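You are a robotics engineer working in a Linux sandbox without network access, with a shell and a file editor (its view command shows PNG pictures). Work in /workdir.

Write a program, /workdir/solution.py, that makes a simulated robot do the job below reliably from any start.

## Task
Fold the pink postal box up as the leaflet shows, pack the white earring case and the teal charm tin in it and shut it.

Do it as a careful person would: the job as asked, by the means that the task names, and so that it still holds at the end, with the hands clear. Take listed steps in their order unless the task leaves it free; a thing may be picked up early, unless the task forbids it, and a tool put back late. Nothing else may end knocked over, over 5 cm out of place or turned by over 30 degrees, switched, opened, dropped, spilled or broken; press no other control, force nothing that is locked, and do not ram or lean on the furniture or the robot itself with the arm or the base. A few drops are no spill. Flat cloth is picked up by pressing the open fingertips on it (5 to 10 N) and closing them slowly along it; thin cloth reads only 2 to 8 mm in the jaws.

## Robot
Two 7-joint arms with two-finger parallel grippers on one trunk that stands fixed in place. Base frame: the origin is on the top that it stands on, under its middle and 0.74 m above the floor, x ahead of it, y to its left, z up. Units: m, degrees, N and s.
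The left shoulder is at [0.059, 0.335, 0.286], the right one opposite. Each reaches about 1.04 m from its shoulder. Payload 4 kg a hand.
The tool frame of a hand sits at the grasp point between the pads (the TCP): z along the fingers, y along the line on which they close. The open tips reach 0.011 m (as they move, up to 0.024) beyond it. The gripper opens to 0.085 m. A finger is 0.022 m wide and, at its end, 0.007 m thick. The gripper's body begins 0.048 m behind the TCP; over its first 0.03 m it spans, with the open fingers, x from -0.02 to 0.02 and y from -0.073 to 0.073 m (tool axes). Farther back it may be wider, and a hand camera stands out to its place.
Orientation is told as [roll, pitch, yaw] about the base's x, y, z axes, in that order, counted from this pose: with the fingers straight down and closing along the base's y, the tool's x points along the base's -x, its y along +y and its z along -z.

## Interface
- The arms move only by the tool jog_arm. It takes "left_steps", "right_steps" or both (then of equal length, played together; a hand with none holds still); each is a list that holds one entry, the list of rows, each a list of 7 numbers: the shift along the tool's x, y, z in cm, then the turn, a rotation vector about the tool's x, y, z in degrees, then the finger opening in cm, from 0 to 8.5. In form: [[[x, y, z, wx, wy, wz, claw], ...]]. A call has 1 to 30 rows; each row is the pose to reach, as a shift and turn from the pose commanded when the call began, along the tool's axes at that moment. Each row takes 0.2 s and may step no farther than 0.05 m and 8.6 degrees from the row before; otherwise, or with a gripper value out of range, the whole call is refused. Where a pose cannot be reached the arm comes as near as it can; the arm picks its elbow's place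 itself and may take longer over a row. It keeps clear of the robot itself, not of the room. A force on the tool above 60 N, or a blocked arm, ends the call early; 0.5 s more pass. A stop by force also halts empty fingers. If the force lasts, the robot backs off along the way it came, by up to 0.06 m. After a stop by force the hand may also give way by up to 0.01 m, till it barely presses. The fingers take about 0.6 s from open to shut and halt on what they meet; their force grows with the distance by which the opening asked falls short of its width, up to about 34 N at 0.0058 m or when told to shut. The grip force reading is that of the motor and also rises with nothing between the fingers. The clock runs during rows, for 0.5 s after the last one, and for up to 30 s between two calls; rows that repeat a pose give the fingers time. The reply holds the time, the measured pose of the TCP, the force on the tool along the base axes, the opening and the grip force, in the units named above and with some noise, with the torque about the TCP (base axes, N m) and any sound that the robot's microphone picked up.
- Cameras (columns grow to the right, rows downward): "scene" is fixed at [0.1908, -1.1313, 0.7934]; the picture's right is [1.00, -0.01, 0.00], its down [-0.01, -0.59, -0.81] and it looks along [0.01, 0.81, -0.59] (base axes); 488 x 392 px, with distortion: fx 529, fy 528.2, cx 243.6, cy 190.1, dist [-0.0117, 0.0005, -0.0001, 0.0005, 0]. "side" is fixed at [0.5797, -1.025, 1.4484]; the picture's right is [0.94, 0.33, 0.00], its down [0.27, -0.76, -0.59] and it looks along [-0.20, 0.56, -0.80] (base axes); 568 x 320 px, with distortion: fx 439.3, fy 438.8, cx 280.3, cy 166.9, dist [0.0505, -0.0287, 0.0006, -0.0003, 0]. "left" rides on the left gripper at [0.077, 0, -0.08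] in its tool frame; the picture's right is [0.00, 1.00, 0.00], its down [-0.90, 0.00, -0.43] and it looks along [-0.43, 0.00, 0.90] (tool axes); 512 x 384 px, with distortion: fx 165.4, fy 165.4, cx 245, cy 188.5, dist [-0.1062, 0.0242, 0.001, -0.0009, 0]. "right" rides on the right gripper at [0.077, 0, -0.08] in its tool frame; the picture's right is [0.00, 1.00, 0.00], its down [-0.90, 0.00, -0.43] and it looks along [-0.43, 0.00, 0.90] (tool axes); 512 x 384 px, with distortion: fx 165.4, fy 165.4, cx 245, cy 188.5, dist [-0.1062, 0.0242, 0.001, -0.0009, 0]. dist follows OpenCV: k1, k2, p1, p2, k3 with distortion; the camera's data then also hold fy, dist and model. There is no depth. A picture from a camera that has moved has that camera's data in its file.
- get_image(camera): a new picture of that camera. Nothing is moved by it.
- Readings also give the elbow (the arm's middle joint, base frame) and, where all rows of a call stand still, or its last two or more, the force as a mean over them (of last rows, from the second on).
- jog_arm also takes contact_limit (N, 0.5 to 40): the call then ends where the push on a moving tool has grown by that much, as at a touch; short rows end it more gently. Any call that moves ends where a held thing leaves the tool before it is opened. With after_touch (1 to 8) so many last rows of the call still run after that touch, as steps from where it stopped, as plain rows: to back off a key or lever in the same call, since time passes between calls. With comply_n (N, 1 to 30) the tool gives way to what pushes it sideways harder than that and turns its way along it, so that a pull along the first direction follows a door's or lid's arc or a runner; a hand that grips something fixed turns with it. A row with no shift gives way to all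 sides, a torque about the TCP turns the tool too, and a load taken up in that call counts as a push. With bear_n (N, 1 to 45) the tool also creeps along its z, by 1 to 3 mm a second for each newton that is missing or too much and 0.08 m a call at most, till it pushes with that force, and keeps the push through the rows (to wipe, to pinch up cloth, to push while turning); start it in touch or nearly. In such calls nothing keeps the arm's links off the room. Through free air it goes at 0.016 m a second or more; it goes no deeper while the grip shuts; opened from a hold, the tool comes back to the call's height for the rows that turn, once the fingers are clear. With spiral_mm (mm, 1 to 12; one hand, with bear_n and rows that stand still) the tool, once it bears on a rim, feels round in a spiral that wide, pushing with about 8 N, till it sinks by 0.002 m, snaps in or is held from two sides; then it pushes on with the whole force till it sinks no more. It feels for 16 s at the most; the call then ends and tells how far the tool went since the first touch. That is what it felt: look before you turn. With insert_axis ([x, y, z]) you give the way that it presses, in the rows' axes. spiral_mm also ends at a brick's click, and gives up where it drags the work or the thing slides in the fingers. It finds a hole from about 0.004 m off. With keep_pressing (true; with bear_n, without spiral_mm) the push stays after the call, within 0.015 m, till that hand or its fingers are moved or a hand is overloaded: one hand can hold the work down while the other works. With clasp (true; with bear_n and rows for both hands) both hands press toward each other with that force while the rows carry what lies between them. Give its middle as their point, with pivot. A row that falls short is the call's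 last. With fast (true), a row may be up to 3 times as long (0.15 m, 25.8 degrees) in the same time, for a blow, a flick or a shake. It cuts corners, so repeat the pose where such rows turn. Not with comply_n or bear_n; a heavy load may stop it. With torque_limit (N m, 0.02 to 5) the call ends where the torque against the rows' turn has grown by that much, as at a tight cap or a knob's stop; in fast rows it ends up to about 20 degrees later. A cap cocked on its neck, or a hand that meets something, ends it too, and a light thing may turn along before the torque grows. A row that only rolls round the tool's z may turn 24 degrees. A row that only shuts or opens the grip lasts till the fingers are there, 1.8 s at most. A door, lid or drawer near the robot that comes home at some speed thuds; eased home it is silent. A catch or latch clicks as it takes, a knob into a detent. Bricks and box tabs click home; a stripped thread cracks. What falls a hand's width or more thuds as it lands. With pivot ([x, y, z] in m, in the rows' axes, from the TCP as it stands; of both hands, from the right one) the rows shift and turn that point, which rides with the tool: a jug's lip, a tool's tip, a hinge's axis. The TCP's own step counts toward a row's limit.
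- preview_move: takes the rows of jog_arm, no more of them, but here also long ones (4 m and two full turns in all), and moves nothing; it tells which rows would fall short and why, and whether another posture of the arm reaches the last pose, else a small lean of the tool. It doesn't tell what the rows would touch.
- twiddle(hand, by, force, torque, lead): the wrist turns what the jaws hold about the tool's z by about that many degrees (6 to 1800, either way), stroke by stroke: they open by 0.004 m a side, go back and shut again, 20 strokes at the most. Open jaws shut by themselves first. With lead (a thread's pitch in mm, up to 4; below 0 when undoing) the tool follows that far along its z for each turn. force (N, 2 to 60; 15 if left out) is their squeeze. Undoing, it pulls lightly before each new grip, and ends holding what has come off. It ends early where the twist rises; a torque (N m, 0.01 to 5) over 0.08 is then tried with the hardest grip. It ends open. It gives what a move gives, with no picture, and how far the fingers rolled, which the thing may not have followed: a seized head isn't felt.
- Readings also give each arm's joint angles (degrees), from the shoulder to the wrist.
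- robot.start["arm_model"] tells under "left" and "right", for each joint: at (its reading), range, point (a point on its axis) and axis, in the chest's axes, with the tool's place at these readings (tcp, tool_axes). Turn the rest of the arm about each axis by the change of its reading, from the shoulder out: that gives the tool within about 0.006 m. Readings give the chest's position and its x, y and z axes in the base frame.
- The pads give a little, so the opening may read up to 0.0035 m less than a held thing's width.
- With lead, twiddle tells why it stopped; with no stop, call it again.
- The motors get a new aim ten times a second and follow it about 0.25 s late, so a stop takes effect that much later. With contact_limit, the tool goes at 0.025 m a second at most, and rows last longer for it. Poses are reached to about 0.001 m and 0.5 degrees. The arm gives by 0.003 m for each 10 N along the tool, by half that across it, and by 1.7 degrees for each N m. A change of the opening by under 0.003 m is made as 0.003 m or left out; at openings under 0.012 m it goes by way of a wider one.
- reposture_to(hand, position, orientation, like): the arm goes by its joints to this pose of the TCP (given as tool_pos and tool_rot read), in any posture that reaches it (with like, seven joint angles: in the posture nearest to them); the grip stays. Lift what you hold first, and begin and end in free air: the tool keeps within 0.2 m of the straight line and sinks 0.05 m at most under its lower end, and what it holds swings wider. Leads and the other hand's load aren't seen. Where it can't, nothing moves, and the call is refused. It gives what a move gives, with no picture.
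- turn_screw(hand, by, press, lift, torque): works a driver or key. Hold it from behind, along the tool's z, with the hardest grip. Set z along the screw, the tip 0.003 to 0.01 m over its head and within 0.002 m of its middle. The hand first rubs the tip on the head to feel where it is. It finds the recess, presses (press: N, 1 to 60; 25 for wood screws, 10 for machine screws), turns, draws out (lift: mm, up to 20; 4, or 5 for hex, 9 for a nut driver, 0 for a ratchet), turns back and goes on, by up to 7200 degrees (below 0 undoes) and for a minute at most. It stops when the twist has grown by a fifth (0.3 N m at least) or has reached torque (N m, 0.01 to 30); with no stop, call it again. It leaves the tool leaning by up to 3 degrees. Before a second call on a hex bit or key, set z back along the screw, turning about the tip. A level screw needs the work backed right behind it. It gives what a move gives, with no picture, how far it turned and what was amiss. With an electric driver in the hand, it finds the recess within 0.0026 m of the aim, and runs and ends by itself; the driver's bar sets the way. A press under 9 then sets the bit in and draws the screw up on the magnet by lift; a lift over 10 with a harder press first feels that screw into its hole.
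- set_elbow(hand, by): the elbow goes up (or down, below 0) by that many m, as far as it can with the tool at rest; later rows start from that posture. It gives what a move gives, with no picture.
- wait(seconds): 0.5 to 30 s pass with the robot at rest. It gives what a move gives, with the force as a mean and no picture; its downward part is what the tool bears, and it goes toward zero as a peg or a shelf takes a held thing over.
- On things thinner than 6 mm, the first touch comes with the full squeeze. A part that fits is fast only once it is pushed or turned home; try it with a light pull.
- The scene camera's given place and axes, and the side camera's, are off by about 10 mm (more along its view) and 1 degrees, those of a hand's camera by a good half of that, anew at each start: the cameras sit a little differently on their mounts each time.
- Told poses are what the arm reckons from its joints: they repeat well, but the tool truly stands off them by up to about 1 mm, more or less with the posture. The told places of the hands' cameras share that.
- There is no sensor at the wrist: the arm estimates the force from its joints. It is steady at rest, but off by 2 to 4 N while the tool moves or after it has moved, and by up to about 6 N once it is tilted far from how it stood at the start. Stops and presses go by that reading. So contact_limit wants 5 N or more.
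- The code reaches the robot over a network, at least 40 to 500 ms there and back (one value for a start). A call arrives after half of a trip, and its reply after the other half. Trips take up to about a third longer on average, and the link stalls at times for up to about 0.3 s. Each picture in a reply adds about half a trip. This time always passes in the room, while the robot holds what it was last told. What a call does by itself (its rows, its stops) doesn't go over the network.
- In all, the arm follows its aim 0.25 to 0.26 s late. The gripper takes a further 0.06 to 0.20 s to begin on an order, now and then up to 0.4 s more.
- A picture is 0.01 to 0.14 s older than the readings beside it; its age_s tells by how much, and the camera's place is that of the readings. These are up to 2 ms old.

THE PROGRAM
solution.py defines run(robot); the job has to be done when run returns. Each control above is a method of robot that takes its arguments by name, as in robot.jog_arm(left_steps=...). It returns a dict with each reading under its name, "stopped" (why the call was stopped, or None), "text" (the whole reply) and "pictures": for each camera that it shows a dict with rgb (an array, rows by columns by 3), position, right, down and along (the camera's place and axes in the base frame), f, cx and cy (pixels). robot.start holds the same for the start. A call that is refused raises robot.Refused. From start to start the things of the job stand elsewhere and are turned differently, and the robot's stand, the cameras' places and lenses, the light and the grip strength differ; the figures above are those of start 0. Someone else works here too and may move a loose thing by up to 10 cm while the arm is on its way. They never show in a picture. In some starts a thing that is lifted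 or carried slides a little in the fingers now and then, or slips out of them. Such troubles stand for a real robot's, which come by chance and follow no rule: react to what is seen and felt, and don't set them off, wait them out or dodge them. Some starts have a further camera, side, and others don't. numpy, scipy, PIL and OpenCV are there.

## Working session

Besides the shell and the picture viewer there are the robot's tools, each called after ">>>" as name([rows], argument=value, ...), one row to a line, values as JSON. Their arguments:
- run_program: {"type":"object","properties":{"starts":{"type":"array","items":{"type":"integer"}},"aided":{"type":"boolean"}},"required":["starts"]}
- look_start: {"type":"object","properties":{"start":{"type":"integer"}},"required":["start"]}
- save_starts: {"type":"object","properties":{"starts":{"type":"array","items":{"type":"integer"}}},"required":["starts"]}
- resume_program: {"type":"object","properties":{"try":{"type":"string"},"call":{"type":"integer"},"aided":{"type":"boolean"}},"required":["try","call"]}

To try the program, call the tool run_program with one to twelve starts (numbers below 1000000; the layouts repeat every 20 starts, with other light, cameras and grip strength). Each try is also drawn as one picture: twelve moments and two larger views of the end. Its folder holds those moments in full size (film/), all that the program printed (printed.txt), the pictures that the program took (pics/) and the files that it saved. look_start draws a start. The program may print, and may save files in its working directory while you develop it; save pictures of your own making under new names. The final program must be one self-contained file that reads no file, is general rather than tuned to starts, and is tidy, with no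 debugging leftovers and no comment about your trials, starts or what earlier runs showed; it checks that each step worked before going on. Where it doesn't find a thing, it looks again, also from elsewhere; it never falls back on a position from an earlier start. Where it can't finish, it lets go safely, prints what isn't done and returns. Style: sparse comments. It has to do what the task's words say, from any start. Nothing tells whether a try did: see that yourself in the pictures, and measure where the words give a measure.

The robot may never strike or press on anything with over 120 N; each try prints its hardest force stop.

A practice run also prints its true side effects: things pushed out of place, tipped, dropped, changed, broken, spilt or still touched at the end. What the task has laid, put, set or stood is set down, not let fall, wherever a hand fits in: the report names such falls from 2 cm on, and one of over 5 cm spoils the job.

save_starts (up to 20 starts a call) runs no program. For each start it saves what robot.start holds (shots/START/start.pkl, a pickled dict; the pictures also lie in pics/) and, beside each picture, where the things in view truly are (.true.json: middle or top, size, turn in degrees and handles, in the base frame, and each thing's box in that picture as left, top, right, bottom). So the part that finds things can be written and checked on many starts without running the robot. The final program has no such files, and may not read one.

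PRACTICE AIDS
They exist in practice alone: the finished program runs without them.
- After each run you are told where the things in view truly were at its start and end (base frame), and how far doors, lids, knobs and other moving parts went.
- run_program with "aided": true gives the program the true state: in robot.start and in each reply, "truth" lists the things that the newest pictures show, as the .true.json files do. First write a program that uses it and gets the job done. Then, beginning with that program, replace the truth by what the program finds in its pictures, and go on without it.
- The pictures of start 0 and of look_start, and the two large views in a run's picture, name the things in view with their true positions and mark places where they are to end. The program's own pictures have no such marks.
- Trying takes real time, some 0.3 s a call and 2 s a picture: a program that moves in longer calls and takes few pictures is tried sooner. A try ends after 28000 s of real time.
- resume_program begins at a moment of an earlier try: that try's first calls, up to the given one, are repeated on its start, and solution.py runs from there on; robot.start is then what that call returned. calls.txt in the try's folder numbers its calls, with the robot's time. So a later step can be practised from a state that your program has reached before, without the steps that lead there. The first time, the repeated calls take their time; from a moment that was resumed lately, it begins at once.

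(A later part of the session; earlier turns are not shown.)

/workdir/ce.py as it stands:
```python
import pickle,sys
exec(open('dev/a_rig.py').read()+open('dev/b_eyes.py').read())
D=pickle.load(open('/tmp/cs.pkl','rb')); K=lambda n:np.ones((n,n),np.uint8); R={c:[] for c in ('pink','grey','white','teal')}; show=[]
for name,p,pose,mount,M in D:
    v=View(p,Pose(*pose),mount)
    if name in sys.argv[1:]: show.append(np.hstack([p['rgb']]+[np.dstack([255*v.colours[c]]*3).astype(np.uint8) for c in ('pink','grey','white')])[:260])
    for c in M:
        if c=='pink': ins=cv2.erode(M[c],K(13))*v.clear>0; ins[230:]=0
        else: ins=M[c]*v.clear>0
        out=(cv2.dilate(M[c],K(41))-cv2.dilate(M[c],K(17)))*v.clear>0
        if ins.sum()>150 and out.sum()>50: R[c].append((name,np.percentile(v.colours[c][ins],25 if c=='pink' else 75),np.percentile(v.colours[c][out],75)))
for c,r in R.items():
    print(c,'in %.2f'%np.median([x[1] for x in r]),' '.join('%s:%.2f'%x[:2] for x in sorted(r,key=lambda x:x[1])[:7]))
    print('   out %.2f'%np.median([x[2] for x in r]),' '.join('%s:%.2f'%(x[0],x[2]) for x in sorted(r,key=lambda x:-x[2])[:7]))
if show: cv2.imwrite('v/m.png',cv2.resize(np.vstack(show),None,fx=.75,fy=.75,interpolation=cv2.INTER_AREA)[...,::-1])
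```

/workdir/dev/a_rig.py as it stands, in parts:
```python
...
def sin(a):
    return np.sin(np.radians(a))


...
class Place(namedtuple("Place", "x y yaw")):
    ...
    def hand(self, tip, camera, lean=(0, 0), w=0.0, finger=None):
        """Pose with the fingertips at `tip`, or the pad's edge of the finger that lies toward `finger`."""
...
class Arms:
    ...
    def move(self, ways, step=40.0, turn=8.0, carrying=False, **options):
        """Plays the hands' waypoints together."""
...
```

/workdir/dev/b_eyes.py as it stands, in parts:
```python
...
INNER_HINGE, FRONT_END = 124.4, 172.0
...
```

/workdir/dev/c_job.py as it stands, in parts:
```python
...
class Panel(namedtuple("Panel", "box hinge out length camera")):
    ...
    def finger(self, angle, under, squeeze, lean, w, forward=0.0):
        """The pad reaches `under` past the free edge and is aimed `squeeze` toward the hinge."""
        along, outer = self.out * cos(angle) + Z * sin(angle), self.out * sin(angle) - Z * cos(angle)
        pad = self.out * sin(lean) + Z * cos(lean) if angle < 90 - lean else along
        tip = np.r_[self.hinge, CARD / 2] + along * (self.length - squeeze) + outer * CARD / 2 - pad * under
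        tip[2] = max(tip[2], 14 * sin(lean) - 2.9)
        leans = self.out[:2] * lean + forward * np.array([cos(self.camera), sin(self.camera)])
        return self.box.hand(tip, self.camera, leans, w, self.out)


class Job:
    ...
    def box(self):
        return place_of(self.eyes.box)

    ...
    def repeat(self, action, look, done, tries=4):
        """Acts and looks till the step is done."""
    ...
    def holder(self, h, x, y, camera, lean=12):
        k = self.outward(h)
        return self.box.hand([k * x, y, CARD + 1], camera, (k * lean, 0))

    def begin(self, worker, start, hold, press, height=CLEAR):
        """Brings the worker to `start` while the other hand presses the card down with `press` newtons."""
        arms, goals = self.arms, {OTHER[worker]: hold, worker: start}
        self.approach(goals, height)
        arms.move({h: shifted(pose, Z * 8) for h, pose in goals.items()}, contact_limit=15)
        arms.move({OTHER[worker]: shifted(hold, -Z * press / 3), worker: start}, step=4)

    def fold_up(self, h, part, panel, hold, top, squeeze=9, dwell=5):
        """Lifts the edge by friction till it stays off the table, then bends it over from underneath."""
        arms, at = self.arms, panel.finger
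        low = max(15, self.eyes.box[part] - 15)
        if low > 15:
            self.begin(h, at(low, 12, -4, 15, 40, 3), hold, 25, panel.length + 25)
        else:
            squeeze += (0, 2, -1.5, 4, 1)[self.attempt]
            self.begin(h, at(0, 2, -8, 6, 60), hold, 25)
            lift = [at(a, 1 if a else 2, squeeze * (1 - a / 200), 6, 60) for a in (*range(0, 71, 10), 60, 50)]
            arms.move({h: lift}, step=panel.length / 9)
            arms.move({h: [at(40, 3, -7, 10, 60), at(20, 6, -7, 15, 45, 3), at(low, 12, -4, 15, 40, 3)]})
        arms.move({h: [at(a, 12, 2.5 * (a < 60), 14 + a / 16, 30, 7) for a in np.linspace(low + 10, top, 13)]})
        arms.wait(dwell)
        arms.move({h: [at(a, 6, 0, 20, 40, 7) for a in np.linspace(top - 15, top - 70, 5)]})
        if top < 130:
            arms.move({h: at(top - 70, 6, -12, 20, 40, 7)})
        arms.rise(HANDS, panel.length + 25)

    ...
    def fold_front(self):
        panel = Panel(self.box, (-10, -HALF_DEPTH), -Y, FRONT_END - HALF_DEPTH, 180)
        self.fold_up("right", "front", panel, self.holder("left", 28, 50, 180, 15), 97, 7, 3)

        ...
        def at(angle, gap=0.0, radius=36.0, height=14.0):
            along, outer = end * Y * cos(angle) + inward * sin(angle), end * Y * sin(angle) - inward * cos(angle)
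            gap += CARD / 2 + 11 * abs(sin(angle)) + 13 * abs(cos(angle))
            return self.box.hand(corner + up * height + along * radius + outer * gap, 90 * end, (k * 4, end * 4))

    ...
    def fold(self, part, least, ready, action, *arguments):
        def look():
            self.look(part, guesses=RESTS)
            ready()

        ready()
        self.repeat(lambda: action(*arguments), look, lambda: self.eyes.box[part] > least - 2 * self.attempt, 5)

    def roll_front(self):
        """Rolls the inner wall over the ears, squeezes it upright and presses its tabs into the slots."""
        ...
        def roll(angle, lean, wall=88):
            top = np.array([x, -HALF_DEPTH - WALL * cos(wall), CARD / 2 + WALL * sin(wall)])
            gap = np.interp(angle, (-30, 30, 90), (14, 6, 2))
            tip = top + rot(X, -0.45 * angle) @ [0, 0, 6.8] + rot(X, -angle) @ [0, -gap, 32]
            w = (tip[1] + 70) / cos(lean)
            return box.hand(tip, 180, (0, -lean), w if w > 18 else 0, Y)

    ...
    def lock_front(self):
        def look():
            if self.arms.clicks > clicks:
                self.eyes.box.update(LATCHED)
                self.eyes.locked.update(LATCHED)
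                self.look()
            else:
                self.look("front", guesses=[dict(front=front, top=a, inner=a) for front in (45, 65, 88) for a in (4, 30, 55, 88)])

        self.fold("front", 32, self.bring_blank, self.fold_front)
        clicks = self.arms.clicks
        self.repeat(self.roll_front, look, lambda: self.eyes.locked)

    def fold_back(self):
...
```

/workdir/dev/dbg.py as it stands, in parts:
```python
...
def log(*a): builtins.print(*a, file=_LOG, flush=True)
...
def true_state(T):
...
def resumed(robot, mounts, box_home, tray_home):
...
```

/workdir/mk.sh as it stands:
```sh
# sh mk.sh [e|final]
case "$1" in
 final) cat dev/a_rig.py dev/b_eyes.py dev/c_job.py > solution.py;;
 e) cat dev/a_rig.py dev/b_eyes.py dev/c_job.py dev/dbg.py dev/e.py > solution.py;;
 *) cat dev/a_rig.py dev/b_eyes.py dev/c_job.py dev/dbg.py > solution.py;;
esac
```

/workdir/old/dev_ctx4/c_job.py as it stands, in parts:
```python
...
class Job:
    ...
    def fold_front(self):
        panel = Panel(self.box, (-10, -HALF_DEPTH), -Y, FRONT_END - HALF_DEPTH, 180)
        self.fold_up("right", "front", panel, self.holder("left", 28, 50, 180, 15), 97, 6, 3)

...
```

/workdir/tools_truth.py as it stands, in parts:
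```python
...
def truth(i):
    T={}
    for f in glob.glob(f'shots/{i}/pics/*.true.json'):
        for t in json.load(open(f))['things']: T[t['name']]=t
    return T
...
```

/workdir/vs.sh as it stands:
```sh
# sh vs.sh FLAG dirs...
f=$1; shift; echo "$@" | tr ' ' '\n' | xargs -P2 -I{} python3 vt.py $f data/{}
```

>>> resume_program(try="048_start13", call=223, aided=true)

```text
start 13: the program ran to its end; ended at 529 s after 33 calls; force stops 0; side effects: pb board was pushed out of place; pb box is still touched; picture: runs/052_start13/film.png
truly, at the start (base frame, m): pink postal box middle [0.258, -0.109, 0.002], turned 27.0 degrees; white earring case middle [0.515, 0.085, 0.017], turned -133.0 degrees; pink postal box inside top [0.257, -0.108, 0.003], turned 27.0 degrees; teal charm tin middle [0.45, 0.144, 0.017], turned -133.0 degrees; order board middle [0.481, 0.115, 0.006], turned -133.0 degrees; pink postal box right front ear middle [0.396, -0.142, 0.002], turned to -0.0 degrees (shut 90.0, open 0.0); pink postal box inner wall middle [0.327, -0.242, 0.002], turned to -0.0 degrees (shut 90.0, open 0.0); pink postal box wall top middle [0.314, -0.217, 0.002], turned to -0.0 degrees (shut 90.0, open 0.0); pink postal box front wall middle [0.301, -0.191, 0.002], turned to -0.0 degrees (shut 90.0, open 0.0); pink postal box right back ear middle [0.311, 0.021, 0.002], turned to 0.0 degrees (shut 90.0, open 0.0); pink postal box right lid wing middle [0.26, 0.097, 0.002], turned to 0.0 degrees (shut 90.0, open 0.0); pink postal box right side middle [0.353, -0.06, 0.002], turned to -0.0 degrees (shut 90.0, open 0.0); pink postal box left front ear middle [0.206, -0.24, 0.002], turned to -0.0 degrees (shut 90.0, open 0.0);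 pink postal box lid middle [0.176, 0.05, 0.002], turned to -0.0 degrees (shut 90.0, open 0.0); pink postal box back wall middle [0.216, -0.027, 0.002], turned to -0.0 degrees (shut 90.0, open 0.0); pink postal box lid flap middle [0.138, 0.123, 0.002], turned to 0.0 degrees (shut 90.0, open 0.0)
truly, at the end (base frame, m): pink postal box middle [0.273, -0.006, 0.001], turned 86.0 degrees; white earring case middle [0.243, 0.241, 0.017], turned 90.0 degrees; pink postal box inside top [0.272, -0.006, 0.003], turned 86.0 degrees; teal charm tin middle [0.331, 0.241, 0.017], turned 90.0 degrees; pink postal box back wall middle [0.181, 0.001, 0.002], turned to 0.3 degrees (shut 90.0, open 0.0); pink postal box right back ear middle [0.189, 0.086, 0.027], turned to -0.2 degrees (shut 90.0, open 0.0); pink postal box right side middle [0.28, 0.079, 0.027], turned to 81.5 degrees (shut 90.0, open 0.0); pink postal box left front ear middle [0.336, -0.067, 0.031], turned to 82.1 degrees (shut 90.0, open 0.0); pink postal box front wall middle [0.365, -0.013, 0.002], turned to 0.8 degrees (shut 90.0, open 0.0); pink postal box wall top middle [0.394, -0.015, 0.002], turned to -0.6 degrees (shut 90.0, open 0.0); pink postal box right front ear middle [0.344, 0.045, 0.031], turned to 82.7 degrees (shut 90.0, open 0.0); pink postal box inner wall middle [0.423, -0.017, 0.002], turned to -0.6 degrees (shut 90.0, open 0.0); pink postal box left back ear middle [0.175, -0.084, 0.027], turned to -0.4 degrees (shut 90.0, open 0.0); pink postal box left side middle [0.267, -0.091, 0.027], turned to 81.4 degrees (shut 90.0, open 0.0); pink postal box lid middle [0.095, 0.008, 0.002], turned to -0.2 degrees (shut 90.0, open 0.0); pink postal box right lid wing middle [0.099, 0.104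, 0.002], turned to 0.0 degrees (shut 90.0, open 0.0)
truly, parts that move: pink postal box right front ear turns from 90 (shut) to 0 (open) degrees: -0 at the start, -9.8 to 143.6 on the way, 82.7 at the end; pink postal box inner wall turns from 90 (shut) to 0 (open) degrees: -0 at the start, -0.6 to 8.9 on the way, -0.6 at the end; pink postal box wall top turns from 90 (shut) to 0 (open) degrees: -0 at the start, -0.6 to 9.3 on the way, -0.6 at the end; pink postal box front wall turns from 90 (shut) to 0 (open) degrees: -0 at the start, -0.1 to 7.7 on the way, 0.8 at the end; pink postal box right back ear turns from 90 (shut) to 0 (open) degrees: 0 at the start, -9.8 to 0.2 on the way, -0.2 at the end; pink postal box right lid wing turns from 90 (shut) to 0 (open) degrees: 0 at the start, 0 to 0.1 on the way, 0 at the end; pink postal box right side turns from 90 (shut) to 0 (open) degrees: -0 at the start, -0 to 139.3 on the way, 81.5 at the end; pink postal box left front ear turns from 90 (shut) to 0 (open) degrees: -0 at the start, -9.5 to 143.3 on the way, 82.1 at the end
```

```bash
cd /workdir; sed 's/ Q.*//' $(ls -d runs/* | tail -1)/log.txt | cut -c1-170
```

```text
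---- 7 steps
#7 begin+4 box(276,-4,2,87,0) board(288,241,6,90,0) case(243,241,17,90,0) tin(331,241,17,90,0) lfe=82 ls=81 rfe=83 rs=82 F1,1,2 F2,-2,-1 w60.0
#8 begin+5 F-2,3,26 F1,-1,4 w60.0
#9  F-2,4,26 F11,-2,0 w62.1
#10  F-2,3,27 F11,-2,0 w62.1
#11  fw=2 wt=2 F-2,3,27 F9,-2,0 w61.5
#12  fw=3 iw=3 wt=4 F-2,3,27 F8,-2,0 w61.5
#13  F-2,3,27 F8,-3,0 w61.5
#14  fw=7 iw=6 wt=7 F-2,3,27 F7,-3,0 w61.5
#15  fw=0 iw=0 wt=-0 F-2,3,27 F-0,-1,3 w60.3
---- 7 one
#16  F-2,3,27 F2,-0,4 w60.0
#17  fw=6 iw=7 wt=7 F-2,3,27 F6,-2,-0 w61.5
#18  fw=-0 iw=0 wt=-0 F-3,3,27 F-2,-2,2 w60.3
---- 5 one
#19  F-3,3,27 F-0,-3,4 w60.0
#20  fw=7 iw=6 wt=7 F-3,3,27 F7,-3,-1 w61.2
#21  fw=-0 iw=0 wt=-0 F-3,2,27 F0,-2,3 w60.3
---- 9 one
#22  F-3,2,27 F2,-2,4 w60.0
#23  fw=5 iw=8 wt=8 F-3,2,27 F10,-5,1 w62.1
#24  fw=-0 iw=0 wt=0 F-3,2,27 F0,-2,4 w60.3
---- 4 one
#25  F-3,2,27 F2,-2,4 w60.3
#26  fw=8 iw=5 wt=6 F-3,2,27 F7,-2,-0 w61.2
#27  fw=0 iw=0 wt=-0 F-3,2,27 F-1,-1,2 w60.0
---- 11 one
#28  F-3,2,27 F1,-0,4 w60.0
#29  box(274,-6,1,86,0) fw=4 iw=9 wt=9 F-4,2,27 F10,-3,0 w62.4
#30  fw=-0 iw=-0 wt=-0 F-4,2,27 F4,-1,1 w60.3
---- 7 full
#31  F-4,2,27 F2,-0,4 w60.0
#32  F-4,2,27 F2,-0,0 w59.7
#33  F-4,2,27 F2,-1,-0 w59.7
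```

```bash
cd /workdir && cat > dev/e.py <<'E'

def run(robot):
    S, J = resumed(robot, ([9.2,-3.1,-11,-.5,-.3,-.2], [-4,1.4,-10,-.2,-.4,-.1]), (258,-109,27), (481,115,-133)); A = J.arms; h = "right"; S.show = lambda *a: None
    def P(sq, z, lean, w=60, x=-10): return J.box.hand([x, -FRONT_END + sq, z], 180, (0, -lean), w, -Y)
    J.begin(h, P(-8, 2, 6), J.holder("left", 28, 50, 180, 15), 25)
    def trial(sq, z, lean, w=60, step=4):
        J.eyes.box.update(true_state(S.truth))
        A.move({h: [P(-9, 6, lean, w), P(-8, z, lean, w), P(-8, z, lean, w), P(-1, z, lean, w), P(sq, z, lean, w)]}, step=12)
        f = A.state["right_force"]
        A.move({h: P(sq, 14, lean, w)}, step=step)
        ok = S.truth["front wall"]["now"] + S.truth["wall top"]["now"] / 2 + S.truth["inner wall"]["now"] * .45
        A.move({h: [P(sq - 2, 3.5, lean, w), P(-9, 4, lean, w)]}, step=12)
        return "%.1f[%.0f,%.0f]" % (14 - 105.5 * sin(ok), f[0], f[2])
    for sq in (4, 8):
        for lean in (0, 3, 6, 10, 15):
            log("sq", sq, "lean", lean, *[trial(sq, z, lean) for z in (-3, -1.4, 0, 0.8)])
E
sh mk.sh e
```

```text
(no output)
```

>>> resume_program(try="048_start13", call=223, aided=true)

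```text
start 13: the program ran to its end; ended at 690 s after 133 calls; force stops 0; side effects: pb board was pushed out of place; pb box is still touched; picture: runs/053_start13/film.png
truly, at the start (base frame, m): pink postal box middle [0.258, -0.109, 0.002], turned 27.0 degrees; white earring case middle [0.515, 0.085, 0.017], turned -133.0 degrees; pink postal box inside top [0.257, -0.108, 0.003], turned 27.0 degrees; teal charm tin middle [0.45, 0.144, 0.017], turned -133.0 degrees; order board middle [0.481, 0.115, 0.006], turned -133.0 degrees; pink postal box right front ear middle [0.396, -0.142, 0.002], turned to -0.0 degrees (shut 90.0, open 0.0); pink postal box inner wall middle [0.327, -0.242, 0.002], turned to -0.0 degrees (shut 90.0, open 0.0); pink postal box wall top middle [0.314, -0.217, 0.002], turned to -0.0 degrees (shut 90.0, open 0.0); pink postal box front wall middle [0.301, -0.191, 0.002], turned to -0.0 degrees (shut 90.0, open 0.0); pink postal box right back ear middle [0.311, 0.021, 0.002], turned to 0.0 degrees (shut 90.0, open 0.0); pink postal box right lid wing middle [0.26, 0.097, 0.002], turned to 0.0 degrees (shut 90.0, open 0.0); pink postal box right side middle [0.353, -0.06, 0.002], turned to -0.0 degrees (shut 90.0, open 0.0); pink postal box left front ear middle [0.206, -0.24, 0.002], turned to -0.0 degrees (shut 90.0, open 0.0); pink postal box lid middle [0.176, 0.05, 0.002], turned to -0.0 degrees (shut 90.0, open 0.0); pink postal box back wall middle [0.216, -0.027, 0.002], turned to -0.0 degrees (shut 90.0, open 0.0); pink postal box lid flap middle [0.138, 0.123, 0.002], turned to 0.0 degrees (shut 90.0, open 0.0)
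truly, at the end (base frame, m): pink postal box middle [0.265, -0.007, 0.001], turned 82.0 degrees; white earring case middle [0.243, 0.241, 0.017], turned 90.0 degrees; pink postal box inside top [0.263, -0.006, 0.003], turned 82.0 degrees; teal charm tin middle [0.331, 0.241, 0.017], turned 90.0 degrees; pink postal box inner wall middle [0.413, -0.026, 0.004], turned to 1.3 degrees (shut 90.0, open 0.0); pink postal box wall top middle [0.385, -0.023, 0.003], turned to 1.2 degrees (shut 90.0, open 0.0); pink postal box back wall middle [0.173, 0.006, 0.001], turned to 0.2 degrees (shut 90.0, open 0.0); pink postal box right side middle [0.276, 0.078, 0.027], turned to 81.4 degrees (shut 90.0, open 0.0); pink postal box right back ear middle [0.185, 0.09, 0.027], turned to -0.2 degrees (shut 90.0, open 0.0); pink postal box front wall middle [0.356, -0.019, 0.002], turned to 0.9 degrees (shut 90.0, open 0.0); pink postal box left front ear middle [0.324, -0.072, 0.031], turned to 81.9 degrees (shut 90.0, open 0.0); pink postal box right front ear middle [0.339, 0.041, 0.031], turned to 82.5 degrees (shut 90.0, open 0.0); pink postal box left side middle [0.253, -0.091, 0.027], turned to 81.2 degrees (shut 90.0, open 0.0); pink postal box left back ear middle [0.162, -0.079, 0.027], turned to -0.3 degrees (shut 90.0, open 0.0); pink postal box lid middle [0.087, 0.017, 0.002], turned to -0.1 degrees (shut 90.0, open 0.0); pink postal box right lid wing middle [0.097, 0.113, 0.002], turned to 0.0 degrees (shut 90.0, open 0.0)
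truly, parts that move: pink postal box right front ear turns from 90 (shut) to 0 (open) degrees: -0 at the start, -0 to 82.8 on the way, 82.5 at the end; pink postal box inner wall turns from 90 (shut) to 0 (open) degrees: -0 at the start, -0.1 to 4.8 on the way, 1.3 at the end; pink postal box wall top turns from 90 (shut) to 0 (open) degrees: -0 at the start, -0 to 5.4 on the way, 1.2 at the end; pink postal box front wall turns from 90 (shut) to 0 (open) degrees: -0 at the start, -0.1 to 6.4 on the way, 0.9 at the end; pink postal box right back ear turns from 90 (shut) to 0 (open) degrees: 0 at the start, -0.2 to 0 on the way, -0.2 at the end; pink postal box right lid wing turns from 90 (shut) to 0 (open) degrees: 0 at the start, 0 to 0 on the way, 0 at the end; pink postal box right side turns from 90 (shut) to 0 (open) degrees: -0 at the start, -0 to 81.6 on the way, 81.4 at the end; pink postal box left front ear turns from 90 (shut) to 0 (open) degrees: -0 at the start, -0 to 82.1 on the way, 81.9 at the end
```

```bash
cd /workdir; sed 's/ Q.*//' $(ls -d runs/* | tail -1)/log.txt | cut -c1-170
```

```text
   #10  ['stopped in row 4 (right hand): the held thing left the tool; the commanded pose is now the measured one']
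   #14  ['stopped in row 3 (right hand): the held thing left the tool; the commanded pose is now the measured one']
sq 4 lean 0 10.9[9,2] 11.3[8,2] 14.2[4,4] 14.2[4,2]
sq 4 lean 3 -0.1[8,4] -2.9[9,0] -3.2[8,-0] -3.5[7,-0]
sq 4 lean 6 -3.7[6,5] -3.5[8,-0] -4.1[7,-0] -3.5[8,0]
sq 4 lean 10 -2.8[6,5] -3.2[6,3] -3.2[8,1] -3.5[8,-0]
sq 4 lean 15 -2.6[6,7] -2.7[7,3] -2.7[8,1] -3.2[8,1]
   #72  ['stopped in row 4 (right hand): the held thing left the tool; the commanded pose is now the measured one']
   #76  ['stopped in row 3 (right hand): the held thing left the tool; the commanded pose is now the measured one']
sq 8 lean 0 10.5[13,3] 11.2[10,2] 14.2[4,4] 14.2[4,4]
   #86  ['stopped in row 3 (right hand): the held thing left the tool; the commanded pose is now the measured one']
sq 8 lean 3 10.2[12,1] -1.9[12,-0] -4.5[10,-1] -4.2[12,0]
sq 8 lean 6 -4.9[10,1] -5.2[11,0] -4.6[11,1] -5.0[12,-1]
sq 8 lean 10 -4.1[11,2] -4.6[11,1] -3.8[12,-1] -4.5[11,-1]
sq 8 lean 15 -3.8[10,4] -3.4[11,3] -3.7[11,-0] -4.1[12,0]
```

```bash
cd /workdir && python3 - <<'E'
s=open('dev/e.py').read()
s=s.replace("[P(sq - 2, 3.5, lean, w), P(-9, 4, lean, w)]","[P(-5, 16, 6, w), P(14, 16, 6, w), P(14, 1, 6, w), P(14, 1, 6, w), P(14, 8, 6, w)]")
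s=s.replace('''        f = A.state["right_force"]
''','''        f = A.state["right_force"]; z0 = 105.5 * sin(S.truth["front wall"]["now"] + S.truth["wall top"]["now"] / 2 + S.truth["inner wall"]["now"] * .45)
''').replace('''"%.1f[%.0f,%.0f]" % (14 - 105.5 * sin(ok), f[0], f[2])''','''"%.1f>%.1f[%.0f,%.0f]" % (z0, 105.5 * sin(ok), f[0], f[2])''')
s=s.replace("(0, 3, 6, 10, 15)","(4, 7, 10, 14, 20)").replace("(-3, -1.4, 0, 0.8)","(-4, -2, -0.5)").replace("sq in (4, 8)","sq in (4, 7)")
open('dev/e.py','w').write(s)
E
sh mk.sh e
```

```text
(no output)
```

>>> resume_program(try="048_start13", call=223, aided=true)

```text
start 13: the program ran to its end; ended at 668 s after 98 calls; force stops 0; side effects: pb board was pushed out of place; pb box is still touched; picture: runs/054_start13/film.png
truly, at the start (base frame, m): pink postal box middle [0.258, -0.109, 0.002], turned 27.0 degrees; white earring case middle [0.515, 0.085, 0.017], turned -133.0 degrees; pink postal box inside top [0.257, -0.108, 0.003], turned 27.0 degrees; teal charm tin middle [0.45, 0.144, 0.017], turned -133.0 degrees; order board middle [0.481, 0.115, 0.006], turned -133.0 degrees; pink postal box right front ear middle [0.396, -0.142, 0.002], turned to -0.0 degrees (shut 90.0, open 0.0); pink postal box inner wall middle [0.327, -0.242, 0.002], turned to -0.0 degrees (shut 90.0, open 0.0); pink postal box wall top middle [0.314, -0.217, 0.002], turned to -0.0 degrees (shut 90.0, open 0.0); pink postal box front wall middle [0.301, -0.191, 0.002], turned to -0.0 degrees (shut 90.0, open 0.0); pink postal box right back ear middle [0.311, 0.021, 0.002], turned to 0.0 degrees (shut 90.0, open 0.0); pink postal box right lid wing middle [0.26, 0.097, 0.002], turned to 0.0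 degrees (shut 90.0, open 0.0); pink postal box right side middle [0.353, -0.06, 0.002], turned to -0.0 degrees (shut 90.0, open 0.0); pink postal box left front ear middle [0.206, -0.24, 0.002], turned to -0.0 degrees (shut 90.0, open 0.0); pink postal box lid middle [0.176, 0.05, 0.002], turned to -0.0 degrees (shut 90.0, open 0.0); pink postal box back wall middle [0.216, -0.027, 0.002], turned to -0.0 degrees (shut 90.0, open 0.0); pink postal box lid flap middle [0.138, 0.123, 0.002], turned to 0.0 degrees (shut 90.0, open 0.0)
truly, at the end (base frame, m): pink postal box middle [0.272, -0.008, 0.001], turned 83.0 degrees; white earring case middle [0.243, 0.241, 0.017], turned 90.0 degrees; pink postal box inside top [0.271, -0.007, 0.003], turned 83.0 degrees; teal charm tin middle [0.331, 0.241, 0.017], turned 90.0 degrees; pink postal box wall top middle [0.393, -0.022, 0.002], turned to -0.0 degrees (shut 90.0, open 0.0); pink postal box inner wall middle [0.421, -0.025, 0.002], turned to 0.0 degrees (shut 90.0, open 0.0); pink postal box front wall middle [0.364, -0.018, 0.002], turned to -0.0 degrees (shut 90.0, open 0.0); pink postal box back wall middle [0.181, 0.003, 0.002], turned to 0.3 degrees (shut 90.0, open 0.0); pink postal box right back ear middle [0.191, 0.088, 0.027], turned to -0.2 degrees (shut 90.0, open 0.0); pink postal box right side middle [0.282, 0.077, 0.027], turned to 81.4 degrees (shut 90.0, open 0.0); pink postal box left front ear middle [0.333, -0.072, 0.031], turned to 82.0 degrees (shut 90.0, open 0.0); pink postal box right front ear middle [0.345, 0.041, 0.031], turned to 82.6 degrees (shut 90.0, open 0.0); pink postal box left back ear middle [0.171, -0.082, 0.027], turned to -0.3 degrees (shut 90.0, open 0.0); pink postal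 box left side middle [0.262, -0.092, 0.027], turned to 81.2 degrees (shut 90.0, open 0.0); pink postal box lid middle [0.094, 0.013, 0.002], turned to -0.3 degrees (shut 90.0, open 0.0); pink postal box right lid wing middle [0.102, 0.109, 0.002], turned to 0.0 degrees (shut 90.0, open 0.0)
truly, parts that move: pink postal box right front ear turns from 90 (shut) to 0 (open) degrees: -0 at the start, -0 to 82.8 on the way, 82.6 at the end; pink postal box inner wall turns from 90 (shut) to 0 (open) degrees: -0 at the start, -0 to 4.6 on the way, 0 at the end; pink postal box wall top turns from 90 (shut) to 0 (open) degrees: -0 at the start, -0.1 to 4.9 on the way, -0 at the end; pink postal box front wall turns from 90 (shut) to 0 (open) degrees: -0 at the start, -0.1 to 5.2 on the way, -0 at the end; pink postal box right back ear turns from 90 (shut) to 0 (open) degrees: 0 at the start, -0.2 to 0 on the way, -0.2 at the end; pink postal box right lid wing turns from 90 (shut) to 0 (open) degrees: 0 at the start, 0 to 0 on the way, 0 at the end; pink postal box right side turns from 90 (shut) to 0 (open) degrees: -0 at the start, -0 to 81.6 on the way, 81.4 at the end; pink postal box left front ear turns from 90 (shut) to 0 (open) degrees: -0 at the start, -0 to 82.1 on the way, 82 at the end
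```

```bash
cd /workdir; grep -v "left the tool" $(ls -d runs/* | tail -1)/log.txt | cut -c1-170
```

```text
sq 4 lean 4 0.1>15.2[7,4] -0.0>15.1[7,0] 1.2>14.6[9,-0]
sq 4 lean 7 -0.1>14.4[5,4] -0.1>14.2[8,1] 1.0>14.6[9,-0]
sq 4 lean 10 0.0>14.2[6,5] 0.0>14.1[7,3] 1.0>13.9[8,0]
sq 4 lean 14 0.0>13.2[6,6] 0.0>13.5[6,3] 0.0>13.9[7,0]
sq 4 lean 20 -0.1>12.8[7,6] 0.0>3.3[8,3] -0.1>-0.1[6,6]
sq 7 lean 4 -0.1>15.6[11,3] 0.5>16.1[12,0] 2.4>16.1[11,-0]
sq 7 lean 7 -0.1>15.4[10,3] 0.5>15.6[12,-0] 2.2>15.6[11,-1]
sq 7 lean 10 -0.1>15.7[10,4] 0.2>15.4[11,1] 1.7>15.6[12,-0]
sq 7 lean 14 -0.2>14.7[10,4] 0.0>14.5[12,0] 0.9>14.4[11,0]
sq 7 lean 20 -0.1>14.7[10,5] -0.1>-0.1[13,-0] -0.1>-0.1[6,6]
```

```bash
cd /workdir && python3 - <<'E'
s=open('dev/c_job.py').read()
s=s.replace("tip[2] = max(tip[2], 14 * sin(lean) - 2.9)","tip[2] = max(tip[2], 0.7 if angle else -under)")
s=s.replace('''            self.begin(h, at(0, 2, -8, 6, 60), hold, 25)
            lift = [at(a, 1 if a else 2, squeeze * (1 - a / 200), 6, 60) for a in (*range(0, 71, 10), 60, 50)]
            arms.move({h: lift}, step=panel.length / 9)
''','''            self.begin(h, at(0, 3.5, -8, 9, 60), hold, 25)
            arms.move({h: at(0, 3.5, squeeze, 9, 60)}, step=10)
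            arms.move({h: [at(a, 1, squeeze * (1 - a / 200), 9, 60) for a in (*range(10, 71, 10), 60, 50)]}, step=7)
''').replace("97, 7, 3)","97, 6, 3)")
s=s.replace('''        self.fold("front", 32, self.bring_blank, self.fold_front)
        clicks = self.arms.clicks
        self.repeat(self.roll_front, look, lambda: self.eyes.locked)
''','''        def roll():
            self.fold("front", 32, self.bring_blank, self.fold_front)
            self.arms.clicks = 0
            self.roll_front()

        self.repeat(roll, look, lambda: self.eyes.locked)
''').replace("if self.arms.clicks > clicks:","if self.arms.clicks:")
open('dev/c_job.py','w').write(s)
E
sh mk.sh; cat mockall.sh; sh mockall.sh 13 19 8 | cut -c1-200 | head -30
```

```text
for i in ${@:-$(seq 0 19)}; do echo -n "$i: "; python3 mock.py $i 600 2>&1 | grep -E '^   #|^t |Error' | grep -v 'PRINT The box is' | head -4 | sed 's/   #//' | cut -c1-70 | tr '\n' ' ' | tr -d "[]'"; echo; done
13: 288 overhead+10 diag=-15 289 overhead+10 diag=-12 291 overhead+8 diag=-1 t 650.0000000000089 
19: 116 begin+5 J6=7 117 roll_front+13 J6=7 118 roll_front+14 J6=7 119 roll_front+15 J6=7 
8: t 640.7000000000073 
```

>>> run_program(starts=[119,108], aided=true)

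```text
start 119: the program ran to its end; ended at 822 s after 486 calls; force stops 0; side effects: pb board was pushed out of place; picture: runs/055_start119/film.png
truly, at the start (base frame, m): pink postal box middle [0.253, -0.165, 0.002], turned 91.0 degrees; white earring case middle [0.246, 0.168, 0.017], turned 36.0 degrees; pink postal box inside top [0.251, -0.165, 0.003], turned 91.0 degrees; teal charm tin middle [0.297, 0.097, 0.017], turned 36.0 degrees; pink postal box left front ear middle [0.347, -0.271, 0.002], turned to -0.0 degrees (shut 90.0, open 0.0); pink postal box inner wall middle [0.403, -0.164, 0.002], turned to -0.0 degrees (shut 90.0, open 0.0); pink postal box wall top middle [0.374, -0.164, 0.002], turned to -0.0 degrees (shut 90.0, open 0.0); order board middle [0.272, 0.132, 0.006], turned 36.0 degrees; pink postal box front wall middle [0.345, -0.164, 0.002], turned to -0.0 degrees (shut 90.0, open 0.0); pink postal box left side middle [0.254, -0.272, 0.002], turned to -0.0 degrees (shut 90.0, open 0.0); pink postal box right front ear middle [0.344, -0.057, 0.002], turned to -0.0 degrees (shut 90.0, open 0.0); pink postal box right side middle [0.252, -0.058, 0.002], turned to -0.0 degrees (shut 90.0, open 0.0); pink postal box left back ear middle [0.162, -0.273, 0.002], turned to 0.0 degrees (shut 90.0, open 0.0); pink postal box back wall middle [0.161, -0.166, 0.002], turned to -0.0 degrees (shut 90.0, open 0.0); pink postal box right back ear middle [0.16, -0.059, 0.002], turned to 0.0 degrees (shut 90.0, open 0.0)
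truly, at the end (base frame, m): pink postal box middle [0.249, -0.101, 0.002], turned -103.0 degrees; white earring case middle [0.243, -0.131, 0.012], turned 167.0 degrees; pink postal box inside top [0.251, -0.101, 0.003], turned -103.0 degrees; teal charm tin middle [0.246, 0.239, 0.017], turned -90.0 degrees; pink postal box left side middle [0.268, -0.021, 0.027], turned to 88.8 degrees (shut 90.0, open 0.0); pink postal box left lid wing middle [0.408, -0.056, 0.089], turned to 83.2 degrees (shut 90.0, open 0.0); pink postal box wall top middle [0.187, -0.086, 0.053], turned to 81.8 degrees (shut 90.0, open 0.0); pink postal box left front ear middle [0.199, -0.035, 0.028], turned to 89.6 degrees (shut 90.0, open 0.0); pink postal box left back ear middle [0.324, -0.063, 0.028], turned to 86.8 degrees (shut 90.0, open 0.0); order board middle [0.289, 0.24, 0.006], turned -90.0 degrees; pink postal box inner wall middle [0.191, -0.087, 0.028], turned to 97.3 degrees (shut 90.0, open 0.0); pink postal box front wall middle [0.184, -0.086, 0.027], turned to 89.5 degrees (shut 90.0, open 0.0); pink postal box lid middle [0.4, -0.135, 0.072], turned to -0.3 degrees (shut 90.0, open 0.0); pink postal box back wall middle [0.334, -0.12, 0.018], turned to 38.9 degrees (shut 90.0, open 0.0); pink postal box lid flap middle [0.444, -0.145, 0.131], turned to 59.0 degrees (shut 90.0, open 0.0); pink postal box right front ear middle [0.176, -0.138, 0.028], turned to 89.6 degrees (shut 90.0, open 0.0)
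truly, parts that move: pink postal box left front ear turns from 90 (shut) to 0 (open) degrees: -0 at the start, -10 to 143.1 on the way, 89.6 at the end; pink postal box inner wall turns from 90 (shut) to 0 (open) degrees: -0 at the start, -0 to 107.4 on the way, 97.3 at the end; pink postal box wall top turns from 90 (shut) to 0 (open) degrees: -0 at the start, -0 to 98.1 on the way, 81.8 at the end; pink postal box front wall turns from 90 (shut) to 0 (open) degrees: -0 at the start, -0 to 90.7 on the way, 89.5 at the end; pink postal box left side turns from 90 (shut) to 0 (open) degrees: -0 at the start, -0 to 139.4 on the way, 88.8 at the end; pink postal box right front ear turns from 90 (shut) to 0 (open) degrees: -0 at the start, -10 to 145 on the way, 89.6 at the end; pink postal box right side turns from 90 (shut) to 0 (open) degrees: -0 at the start, -0 to 139.4 on the way, 88.8 at the end; pink postal box left back ear turns from 90 (shut) to 0 (open) degrees: 0 at the start, -10 to 152.2 on the way, 86.8 at the end
Interrupted: the charm tin is no longer where it was
Interrupted: the charm tin is no longer where it was
Interrupted: the charm tin is no longer where it was
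Interrupted: the charm tin is no longer where it was
Interrupted: the charm tin is no longer where it was
Interrupted: the charm tin is no longer where it was
Interrupted: the charm tin is no longer where it was
Interrupted: the charm tin is no longer where it was
Interrupted: the charm tin is no longer where it was
Gave up, as it did not work in 10 attempts. Not done: pack the case and the tin; shut the lid; put the tray back and check the lid.

start 108: the program ran to its end; ended at 484 s after 250 calls; force stops 0; side effects: pb board was pushed out of place; picture: runs/055_start108/film.png
truly, at the start (base frame, m): pink postal box middle [0.303, -0.129, 0.002], turned 78.0 degrees; white earring case middle [0.184, 0.119, 0.017], turned 76.0 degrees; pink postal box inside top [0.301, -0.129, 0.003], turned 78.0 degrees; teal charm tin middle [0.27, 0.098, 0.017], turned 76.0 degrees; pink postal box inner wall middle [0.449, -0.16, 0.002], turned to -0.0 degrees (shut 90.0, open 0.0); pink postal box left front ear middle [0.372, -0.253, 0.002], turned to -0.0 degrees (shut 90.0, open 0.0); pink postal box wall top middle [0.421, -0.154, 0.002], turned to -0.0 degrees (shut 90.0, open 0.0); pink postal box right front ear middle [0.415, -0.043, 0.002], turned to -0.0 degrees (shut 90.0, open 0.0); pink postal box front wall middle [0.393, -0.148, 0.002], turned to -0.0 degrees (shut 90.0, open 0.0); pink postal box right side middle [0.325, -0.024, 0.002], turned to -0.0 degrees (shut 90.0, open 0.0); order board middle [0.228, 0.108, 0.006], turned 76.0 degrees; pink postal box left side middle [0.281, -0.234, 0.002], turned to -0.0 degrees (shut 90.0, open 0.0); pink postal box right back ear middle [0.235, -0.006, 0.002], turned to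 0.0 degrees (shut 90.0, open 0.0); pink postal box left back ear middle [0.191, -0.215, 0.002], turned to 0.0 degrees (shut 90.0, open 0.0); pink postal box back wall middle [0.212, -0.11, 0.002], turned to -0.0 degrees (shut 90.0, open 0.0); pink postal box right lid wing middle [0.144, 0.002, 0.002], turned to 0.0 degrees (shut 90.0, open 0.0)
truly, at the end (base frame, m): pink postal box middle [0.276, -0.005, 0.002], turned 89.0 degrees; white earring case middle [0.247, 0.24, 0.017], turned 90.0 degrees; pink postal box inside top [0.274, -0.005, 0.003], turned 89.0 degrees; teal charm tin middle [0.335, 0.24, 0.017], turned 90.0 degrees; pink postal box right side middle [0.277, 0.081, 0.027], turned to 81.4 degrees (shut 90.0, open 0.0); pink postal box left side middle [0.274, -0.09, 0.027], turned to 81.8 degrees (shut 90.0, open 0.0); pink postal box right front ear middle [0.344, 0.051, 0.031], turned to 82.0 degrees (shut 90.0, open 0.0); pink postal box left front ear middle [0.342, -0.062, 0.031], turned to 82.3 degrees (shut 90.0, open 0.0); pink postal box right back ear middle [0.185, 0.082, 0.027], turned to -0.6 degrees (shut 90.0, open 0.0); pink postal box left back ear middle [0.183, -0.089, 0.027], turned to -0.1 degrees (shut 90.0, open 0.0); order board middle [0.292, 0.24, 0.006], turned 90.0 degrees; pink postal box front wall middle [0.368, -0.006, 0.002], turned to 0.1 degrees (shut 90.0, open 0.0); pink postal box back wall middle [0.183, -0.003, 0.002], turned to 0.1 degrees (shut 90.0, open 0.0); pink postal box wall top middle [0.397, -0.006, 0.002], turned to -0.0 degrees (shut 90.0, open 0.0); pink postal box right lid wing middle [0.095, 0.094, 0.002], turned to 0.0 degrees (shut 90.0, open 0.0); pink postal box inner wall middle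 [0.425, -0.007, 0.002], turned to 0.2 degrees (shut 90.0, open 0.0)
truly, parts that move: pink postal box inner wall turns from 90 (shut) to 0 (open) degrees: -0 at the start, -0.6 to 0.4 on the way, 0.2 at the end; pink postal box left front ear turns from 90 (shut) to 0 (open) degrees: -0 at the start, -13.4 to 144.7 on the way, 82.3 at the end; pink postal box wall top turns from 90 (shut) to 0 (open) degrees: -0 at the start, -0.6 to 0.2 on the way, -0 at the end; pink postal box right front ear turns from 90 (shut) to 0 (open) degrees: -0 at the start, -11.9 to 142.3 on the way, 82 at the end; pink postal box front wall turns from 90 (shut) to 0 (open) degrees: -0 at the start, -0 to 0.6 on the way, 0.1 at the end; pink postal box right side turns from 90 (shut) to 0 (open) degrees: -0 at the start, -0 to 140.3 on the way, 81.4 at the end; pink postal box left side turns from 90 (shut) to 0 (open) degrees: -0 at the start, -0 to 141.1 on the way, 81.8 at the end; pink postal box right back ear turns from 90 (shut) to 0 (open) degrees: 0 at the start, -11.9 to 0.3 on the way, -0.6 at the end
Gave up, as it did not work in 5 attempts. Not done: fold and lock the front wall; fold the back ears and the back wall; fold the lid's wings and flap; pack the case and the tin; shut the lid; put the tray back and check the lid.
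```

```bash
cd /workdir; cat > sm.sh <<'E'
# summary of the last N tries
for d in $(ls -dtr runs/* | tail -${1:-1}); do echo "== $d"; grep -E 'LOOK|FIND|^   ' $d/log.txt | grep -v "left the tool" | sed 's/ LOOK//; s/ FIND//; s/  */ /g' | cut -c1-${2:-130}; done
E
sh sm.sh 2
```

```text
== runs/055_start108
 search
#26 t=37 a0.97 (304,-128,78) err 0.8,0.8,-0.1 [-1.7 3.5 4.6 0.5 0.3 -0.2] [-5.5 -3.6 -0.5 0.1 -0.4 -0.3]
#31 tray a0.86 (226,110,76) err -1.8,1.9,0.2
#42 tray a0.92 (293,239,90) err 0.6,-0.7,0.1
#54 t=84 a0.92 (277,-106,80) err 1.3,0.4,-0.1
#64 t=103 a0.92 (280,-12,89) err 1.1,0.5,0.0
#74 t=121 a0.92 (278,-5,89) err 1.5,0.6,-0.0
 search
#96 t=149 a0.92 (278,-6,89) err 1.4,0.1,-0.1 [-2.3 3.2 3.8 0.6 0.2 -0.3] [-5.4 -4. -0.3 0.2 -0.4 -0.4]
#112 t=183 a0.91 (278,-6,89) err 1.0,0.3,-0.2 s+:81/81
#127 t=216 a0.91 (279,-5,89) err 1.3,0.5,-0.4 s-:81/82
#139 t=243 a0.90 (279,-5,89) err 1.3,0.6,-0.3 e+-:85/82
#152 t=271 a0.90 (279,-5,89) err 1.2,0.4,-0.3 e--:85/83
#173 t=315 a0.90 (279,-5,89) err 1.3,0.1,-0.2 front:0/0
#192 t=356 a0.90 (278,-5,89) err 1.6,-0.0,-0.1 front:0/1
#210 t=396 a0.90 (278,-4,89) err 1.3,0.4,-0.0 front:0/0
#230 t=439 a0.89 (277,-4,89) err 1.6,0.3,-0.2 front:0/0
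#249 t=482 a0.89 (277,-5,89) err 1.5,0.2,-0.2 front:0/0
 # PRINT Gave up, as it did not work in 5 attempts. Not done: fold and lock the front wall; fold the back ears and the back wall; 
== runs/055_start119
 search
#30 t=43 a0.97 (253,-163,90) err -0.1,2.2,-0.4 [ 0.8 3.3 -1.4 0.2 0. -0.3] [-3.5 -2.6 -8.4 -0. 0.3 -0.4]
#35 tray a0.94 (272,134,36) err 0.3,1.7,-0.3
#50 tray a0.99 (291,240,90) err 1.5,0.2,-0.1
#65 t=102 a0.90 (278,-37,101) err 1.8,1.8,-0.4
#75 t=120 a0.91 (275,-5,93) err 1.6,1.8,-0.4
 search
#97 t=149 a0.91 (274,-5,93) err 0.8,1.7,-0.3 [-0. 3. -0.1 0.1 -0.1 -0.2] [-2.6 -2.8 -7.8 0.1 0.5 -0.2]
#114 t=184 a0.89 (275,-6,93) err 1.4,2.0,-0.2 s+:81/81
#129 t=218 a0.89 (275,-4,93) err 1.7,2.0,-0.2 s-:80/81
#141 t=245 a0.89 (275,-4,93) err 1.3,2.1,-0.2 e+-:86/83
#153 t=272 a0.88 (275,-4,93) err 1.6,1.9,-0.2 e--:86/82
#174 t=316 a0.87 (274,-4,93) err 1.0,1.8,-0.3 front:41/41
 #191 roll_front+25 ['heard: click, click']
#199 t=364 a0.91 (276,-5,93) err 2.4,1.6,-0.4
#215 t=394 a0.98 (197,1,271) err 0.4,1.5,0.1
#228 t=422 a0.94 (197,1,270) err 0.4,1.5,0.1 e-+:87/88
#240 t=450 a0.93 (197,1,270) err 0.5,1.3,0.1 e++:88/87
#257 t=494 a0.90 (197,-1,270) err 1.3,1.4,-0.6 back:42/43
#273 t=526 a0.90 (197,-0,270) err 0.7,1.5,0.1 w-:81/83
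#288 t=557 a0.88 (198,-1,270) err 1.1,1.7,-0.6 w+:82/84
#308 t=593 a0.89 (196,0,270) err 0.3,1.3,-0.1 flap:54/59
#321 t=616 a0.91 (248,-99,257) err -1.2,1.1,-0.0 e-+:78/87
#325 t=619 a0.91 (248,-99,257) err -1.2,1.1,0.0 e-+:77/87
#325 earring case a0.22 none
#330 earring case a0.96 (335,240,0) err 0.8,0.6,0.1
#330 charm tin a1.00 (246,241,12) err 0.1,2.0,0.0
#335 charm tin a1.00 (246,241,6) err -0.2,1.6,-0.0
#338 earring case a0.97 (335,240,0) err 0.6,0.9,0.3
#352 t=656 a0.90 (248,-99,257) err -1.2,1.4,0.1 e-+:77/87
#352 earring case a0.97 (243,-130,77) err 0.1,1.3,0.3
#352 charm tin a0.00 none
#357 charm tin a1.00 (246,241,10) err 0.1,1.8,0.0
#360 charm tin a0.14 none
 # PRINT Interrupted: the charm tin is no longer where it was
#366 t=673 a0.91 (248,-99,257) err -1.3,1.3,0.0 e-+:77/87
#366 earring case a0.99 (243,-130,77) err -0.0,1.2,0.5
#366 charm tin a0.00 none
#371 charm tin a1.00 (246,241,10) err 0.0,1.8,0.0
#375 charm tin a0.11 none
 # PRINT Interrupted: the charm tin is no longer where it was
#381 t=691 a0.90 (248,-99,257) err -1.2,1.3,0.0 e-+:76/87
#381 earring case a0.97 (243,-130,77) err 0.0,1.2,0.4
#381 charm tin a0.00 none
#386 charm tin a1.00 (246,241,9) err 0.0,1.6,-0.0
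#389 charm tin a0.11 none
 # PRINT Interrupted: the charm tin is no longer where it was
#395 t=708 a0.91 (248,-99,257) err -1.3,1.4,0.0 e-+:76/87
#395 earring case a0.99 (243,-130,77) err -0.0,1.2,0.4
#395 charm tin a0.00 none
#400 charm tin a1.00 (246,241,9) err 0.2,1.6,-0.0
#403 charm tin a0.14 none
 # PRINT Interrupted: the charm tin is no longer where it was
#409 t=726 a0.90 (248,-99,257) err -1.2,1.4,0.0 e-+:76/87
#409 earring case a0.96 (243,-130,77) err -0.0,1.1,0.3
#409 charm tin a0.00 none
#414 charm tin a1.00 (246,240,7) err -0.1,1.5,-0.0
#417 charm tin a0.06 none
 # PRINT Interrupted: the charm tin is no longer where it was
#423 t=742 a0.89 (248,-100,257) err -1.5,0.9,0.1 e-+:75/87
#423 earring case a0.96 (243,-130,77) err -0.0,1.1,0.3
#423 charm tin a0.00 none
#428 charm tin a1.00 (246,241,6) err 0.1,1.6,-0.0
#431 charm tin a0.11 none
 # PRINT Interrupted: the charm tin is no longer where it was
#437 t=760 a0.91 (248,-99,257) err -1.0,1.3,0.1 e-+:77/87
#437 earring case a0.96 (243,-130,77) err 0.3,1.2,0.2
#437 charm tin a0.00 none
#442 charm tin a1.00 (246,241,8) err 0.1,1.6,-0.0
#445 charm tin a0.50 none
 # PRINT Interrupted: the charm tin is no longer where it was
#451 t=778 a0.90 (248,-99,257) err -1.0,1.2,0.1 e-+:77/87
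#451 earring case a0.97 (243,-130,77) err 0.1,1.1,0.4
#451 charm tin a0.00 none
#457 charm tin a1.00 (246,241,7) err 0.0,1.6,-0.0
#460 charm tin a0.25 none
 # PRINT Interrupted: the charm tin is no longer where it was
#466 t=797 a0.92 (248,-99,257) err -1.2,1.2,0.1 e-+:77/87
#466 earring case a0.95 (243,-130,77) err 0.1,1.2,0.3
#466 charm tin a0.00 none
#471 charm tin a1.00 (246,241,11) err 0.2,1.9,0.0
#474 charm tin a0.06 none
 # PRINT Interrupted: the charm tin is no longer where it was
#480 t=814 a0.90 (248,-99,257) err -1.1,1.2,0.0 e-+:76/87
#480 earring case a0.96 (243,-130,77) err 0.2,1.1,0.5
#480 charm tin a0.00 none
#485 charm tin a1.00 (246,241,9) err -0.1,1.8,-0.0
 # PRINT Gave up, as it did not work in 10 attempts. Not done: pack the case and the tin; shut the lid; put the tray back and chec
```

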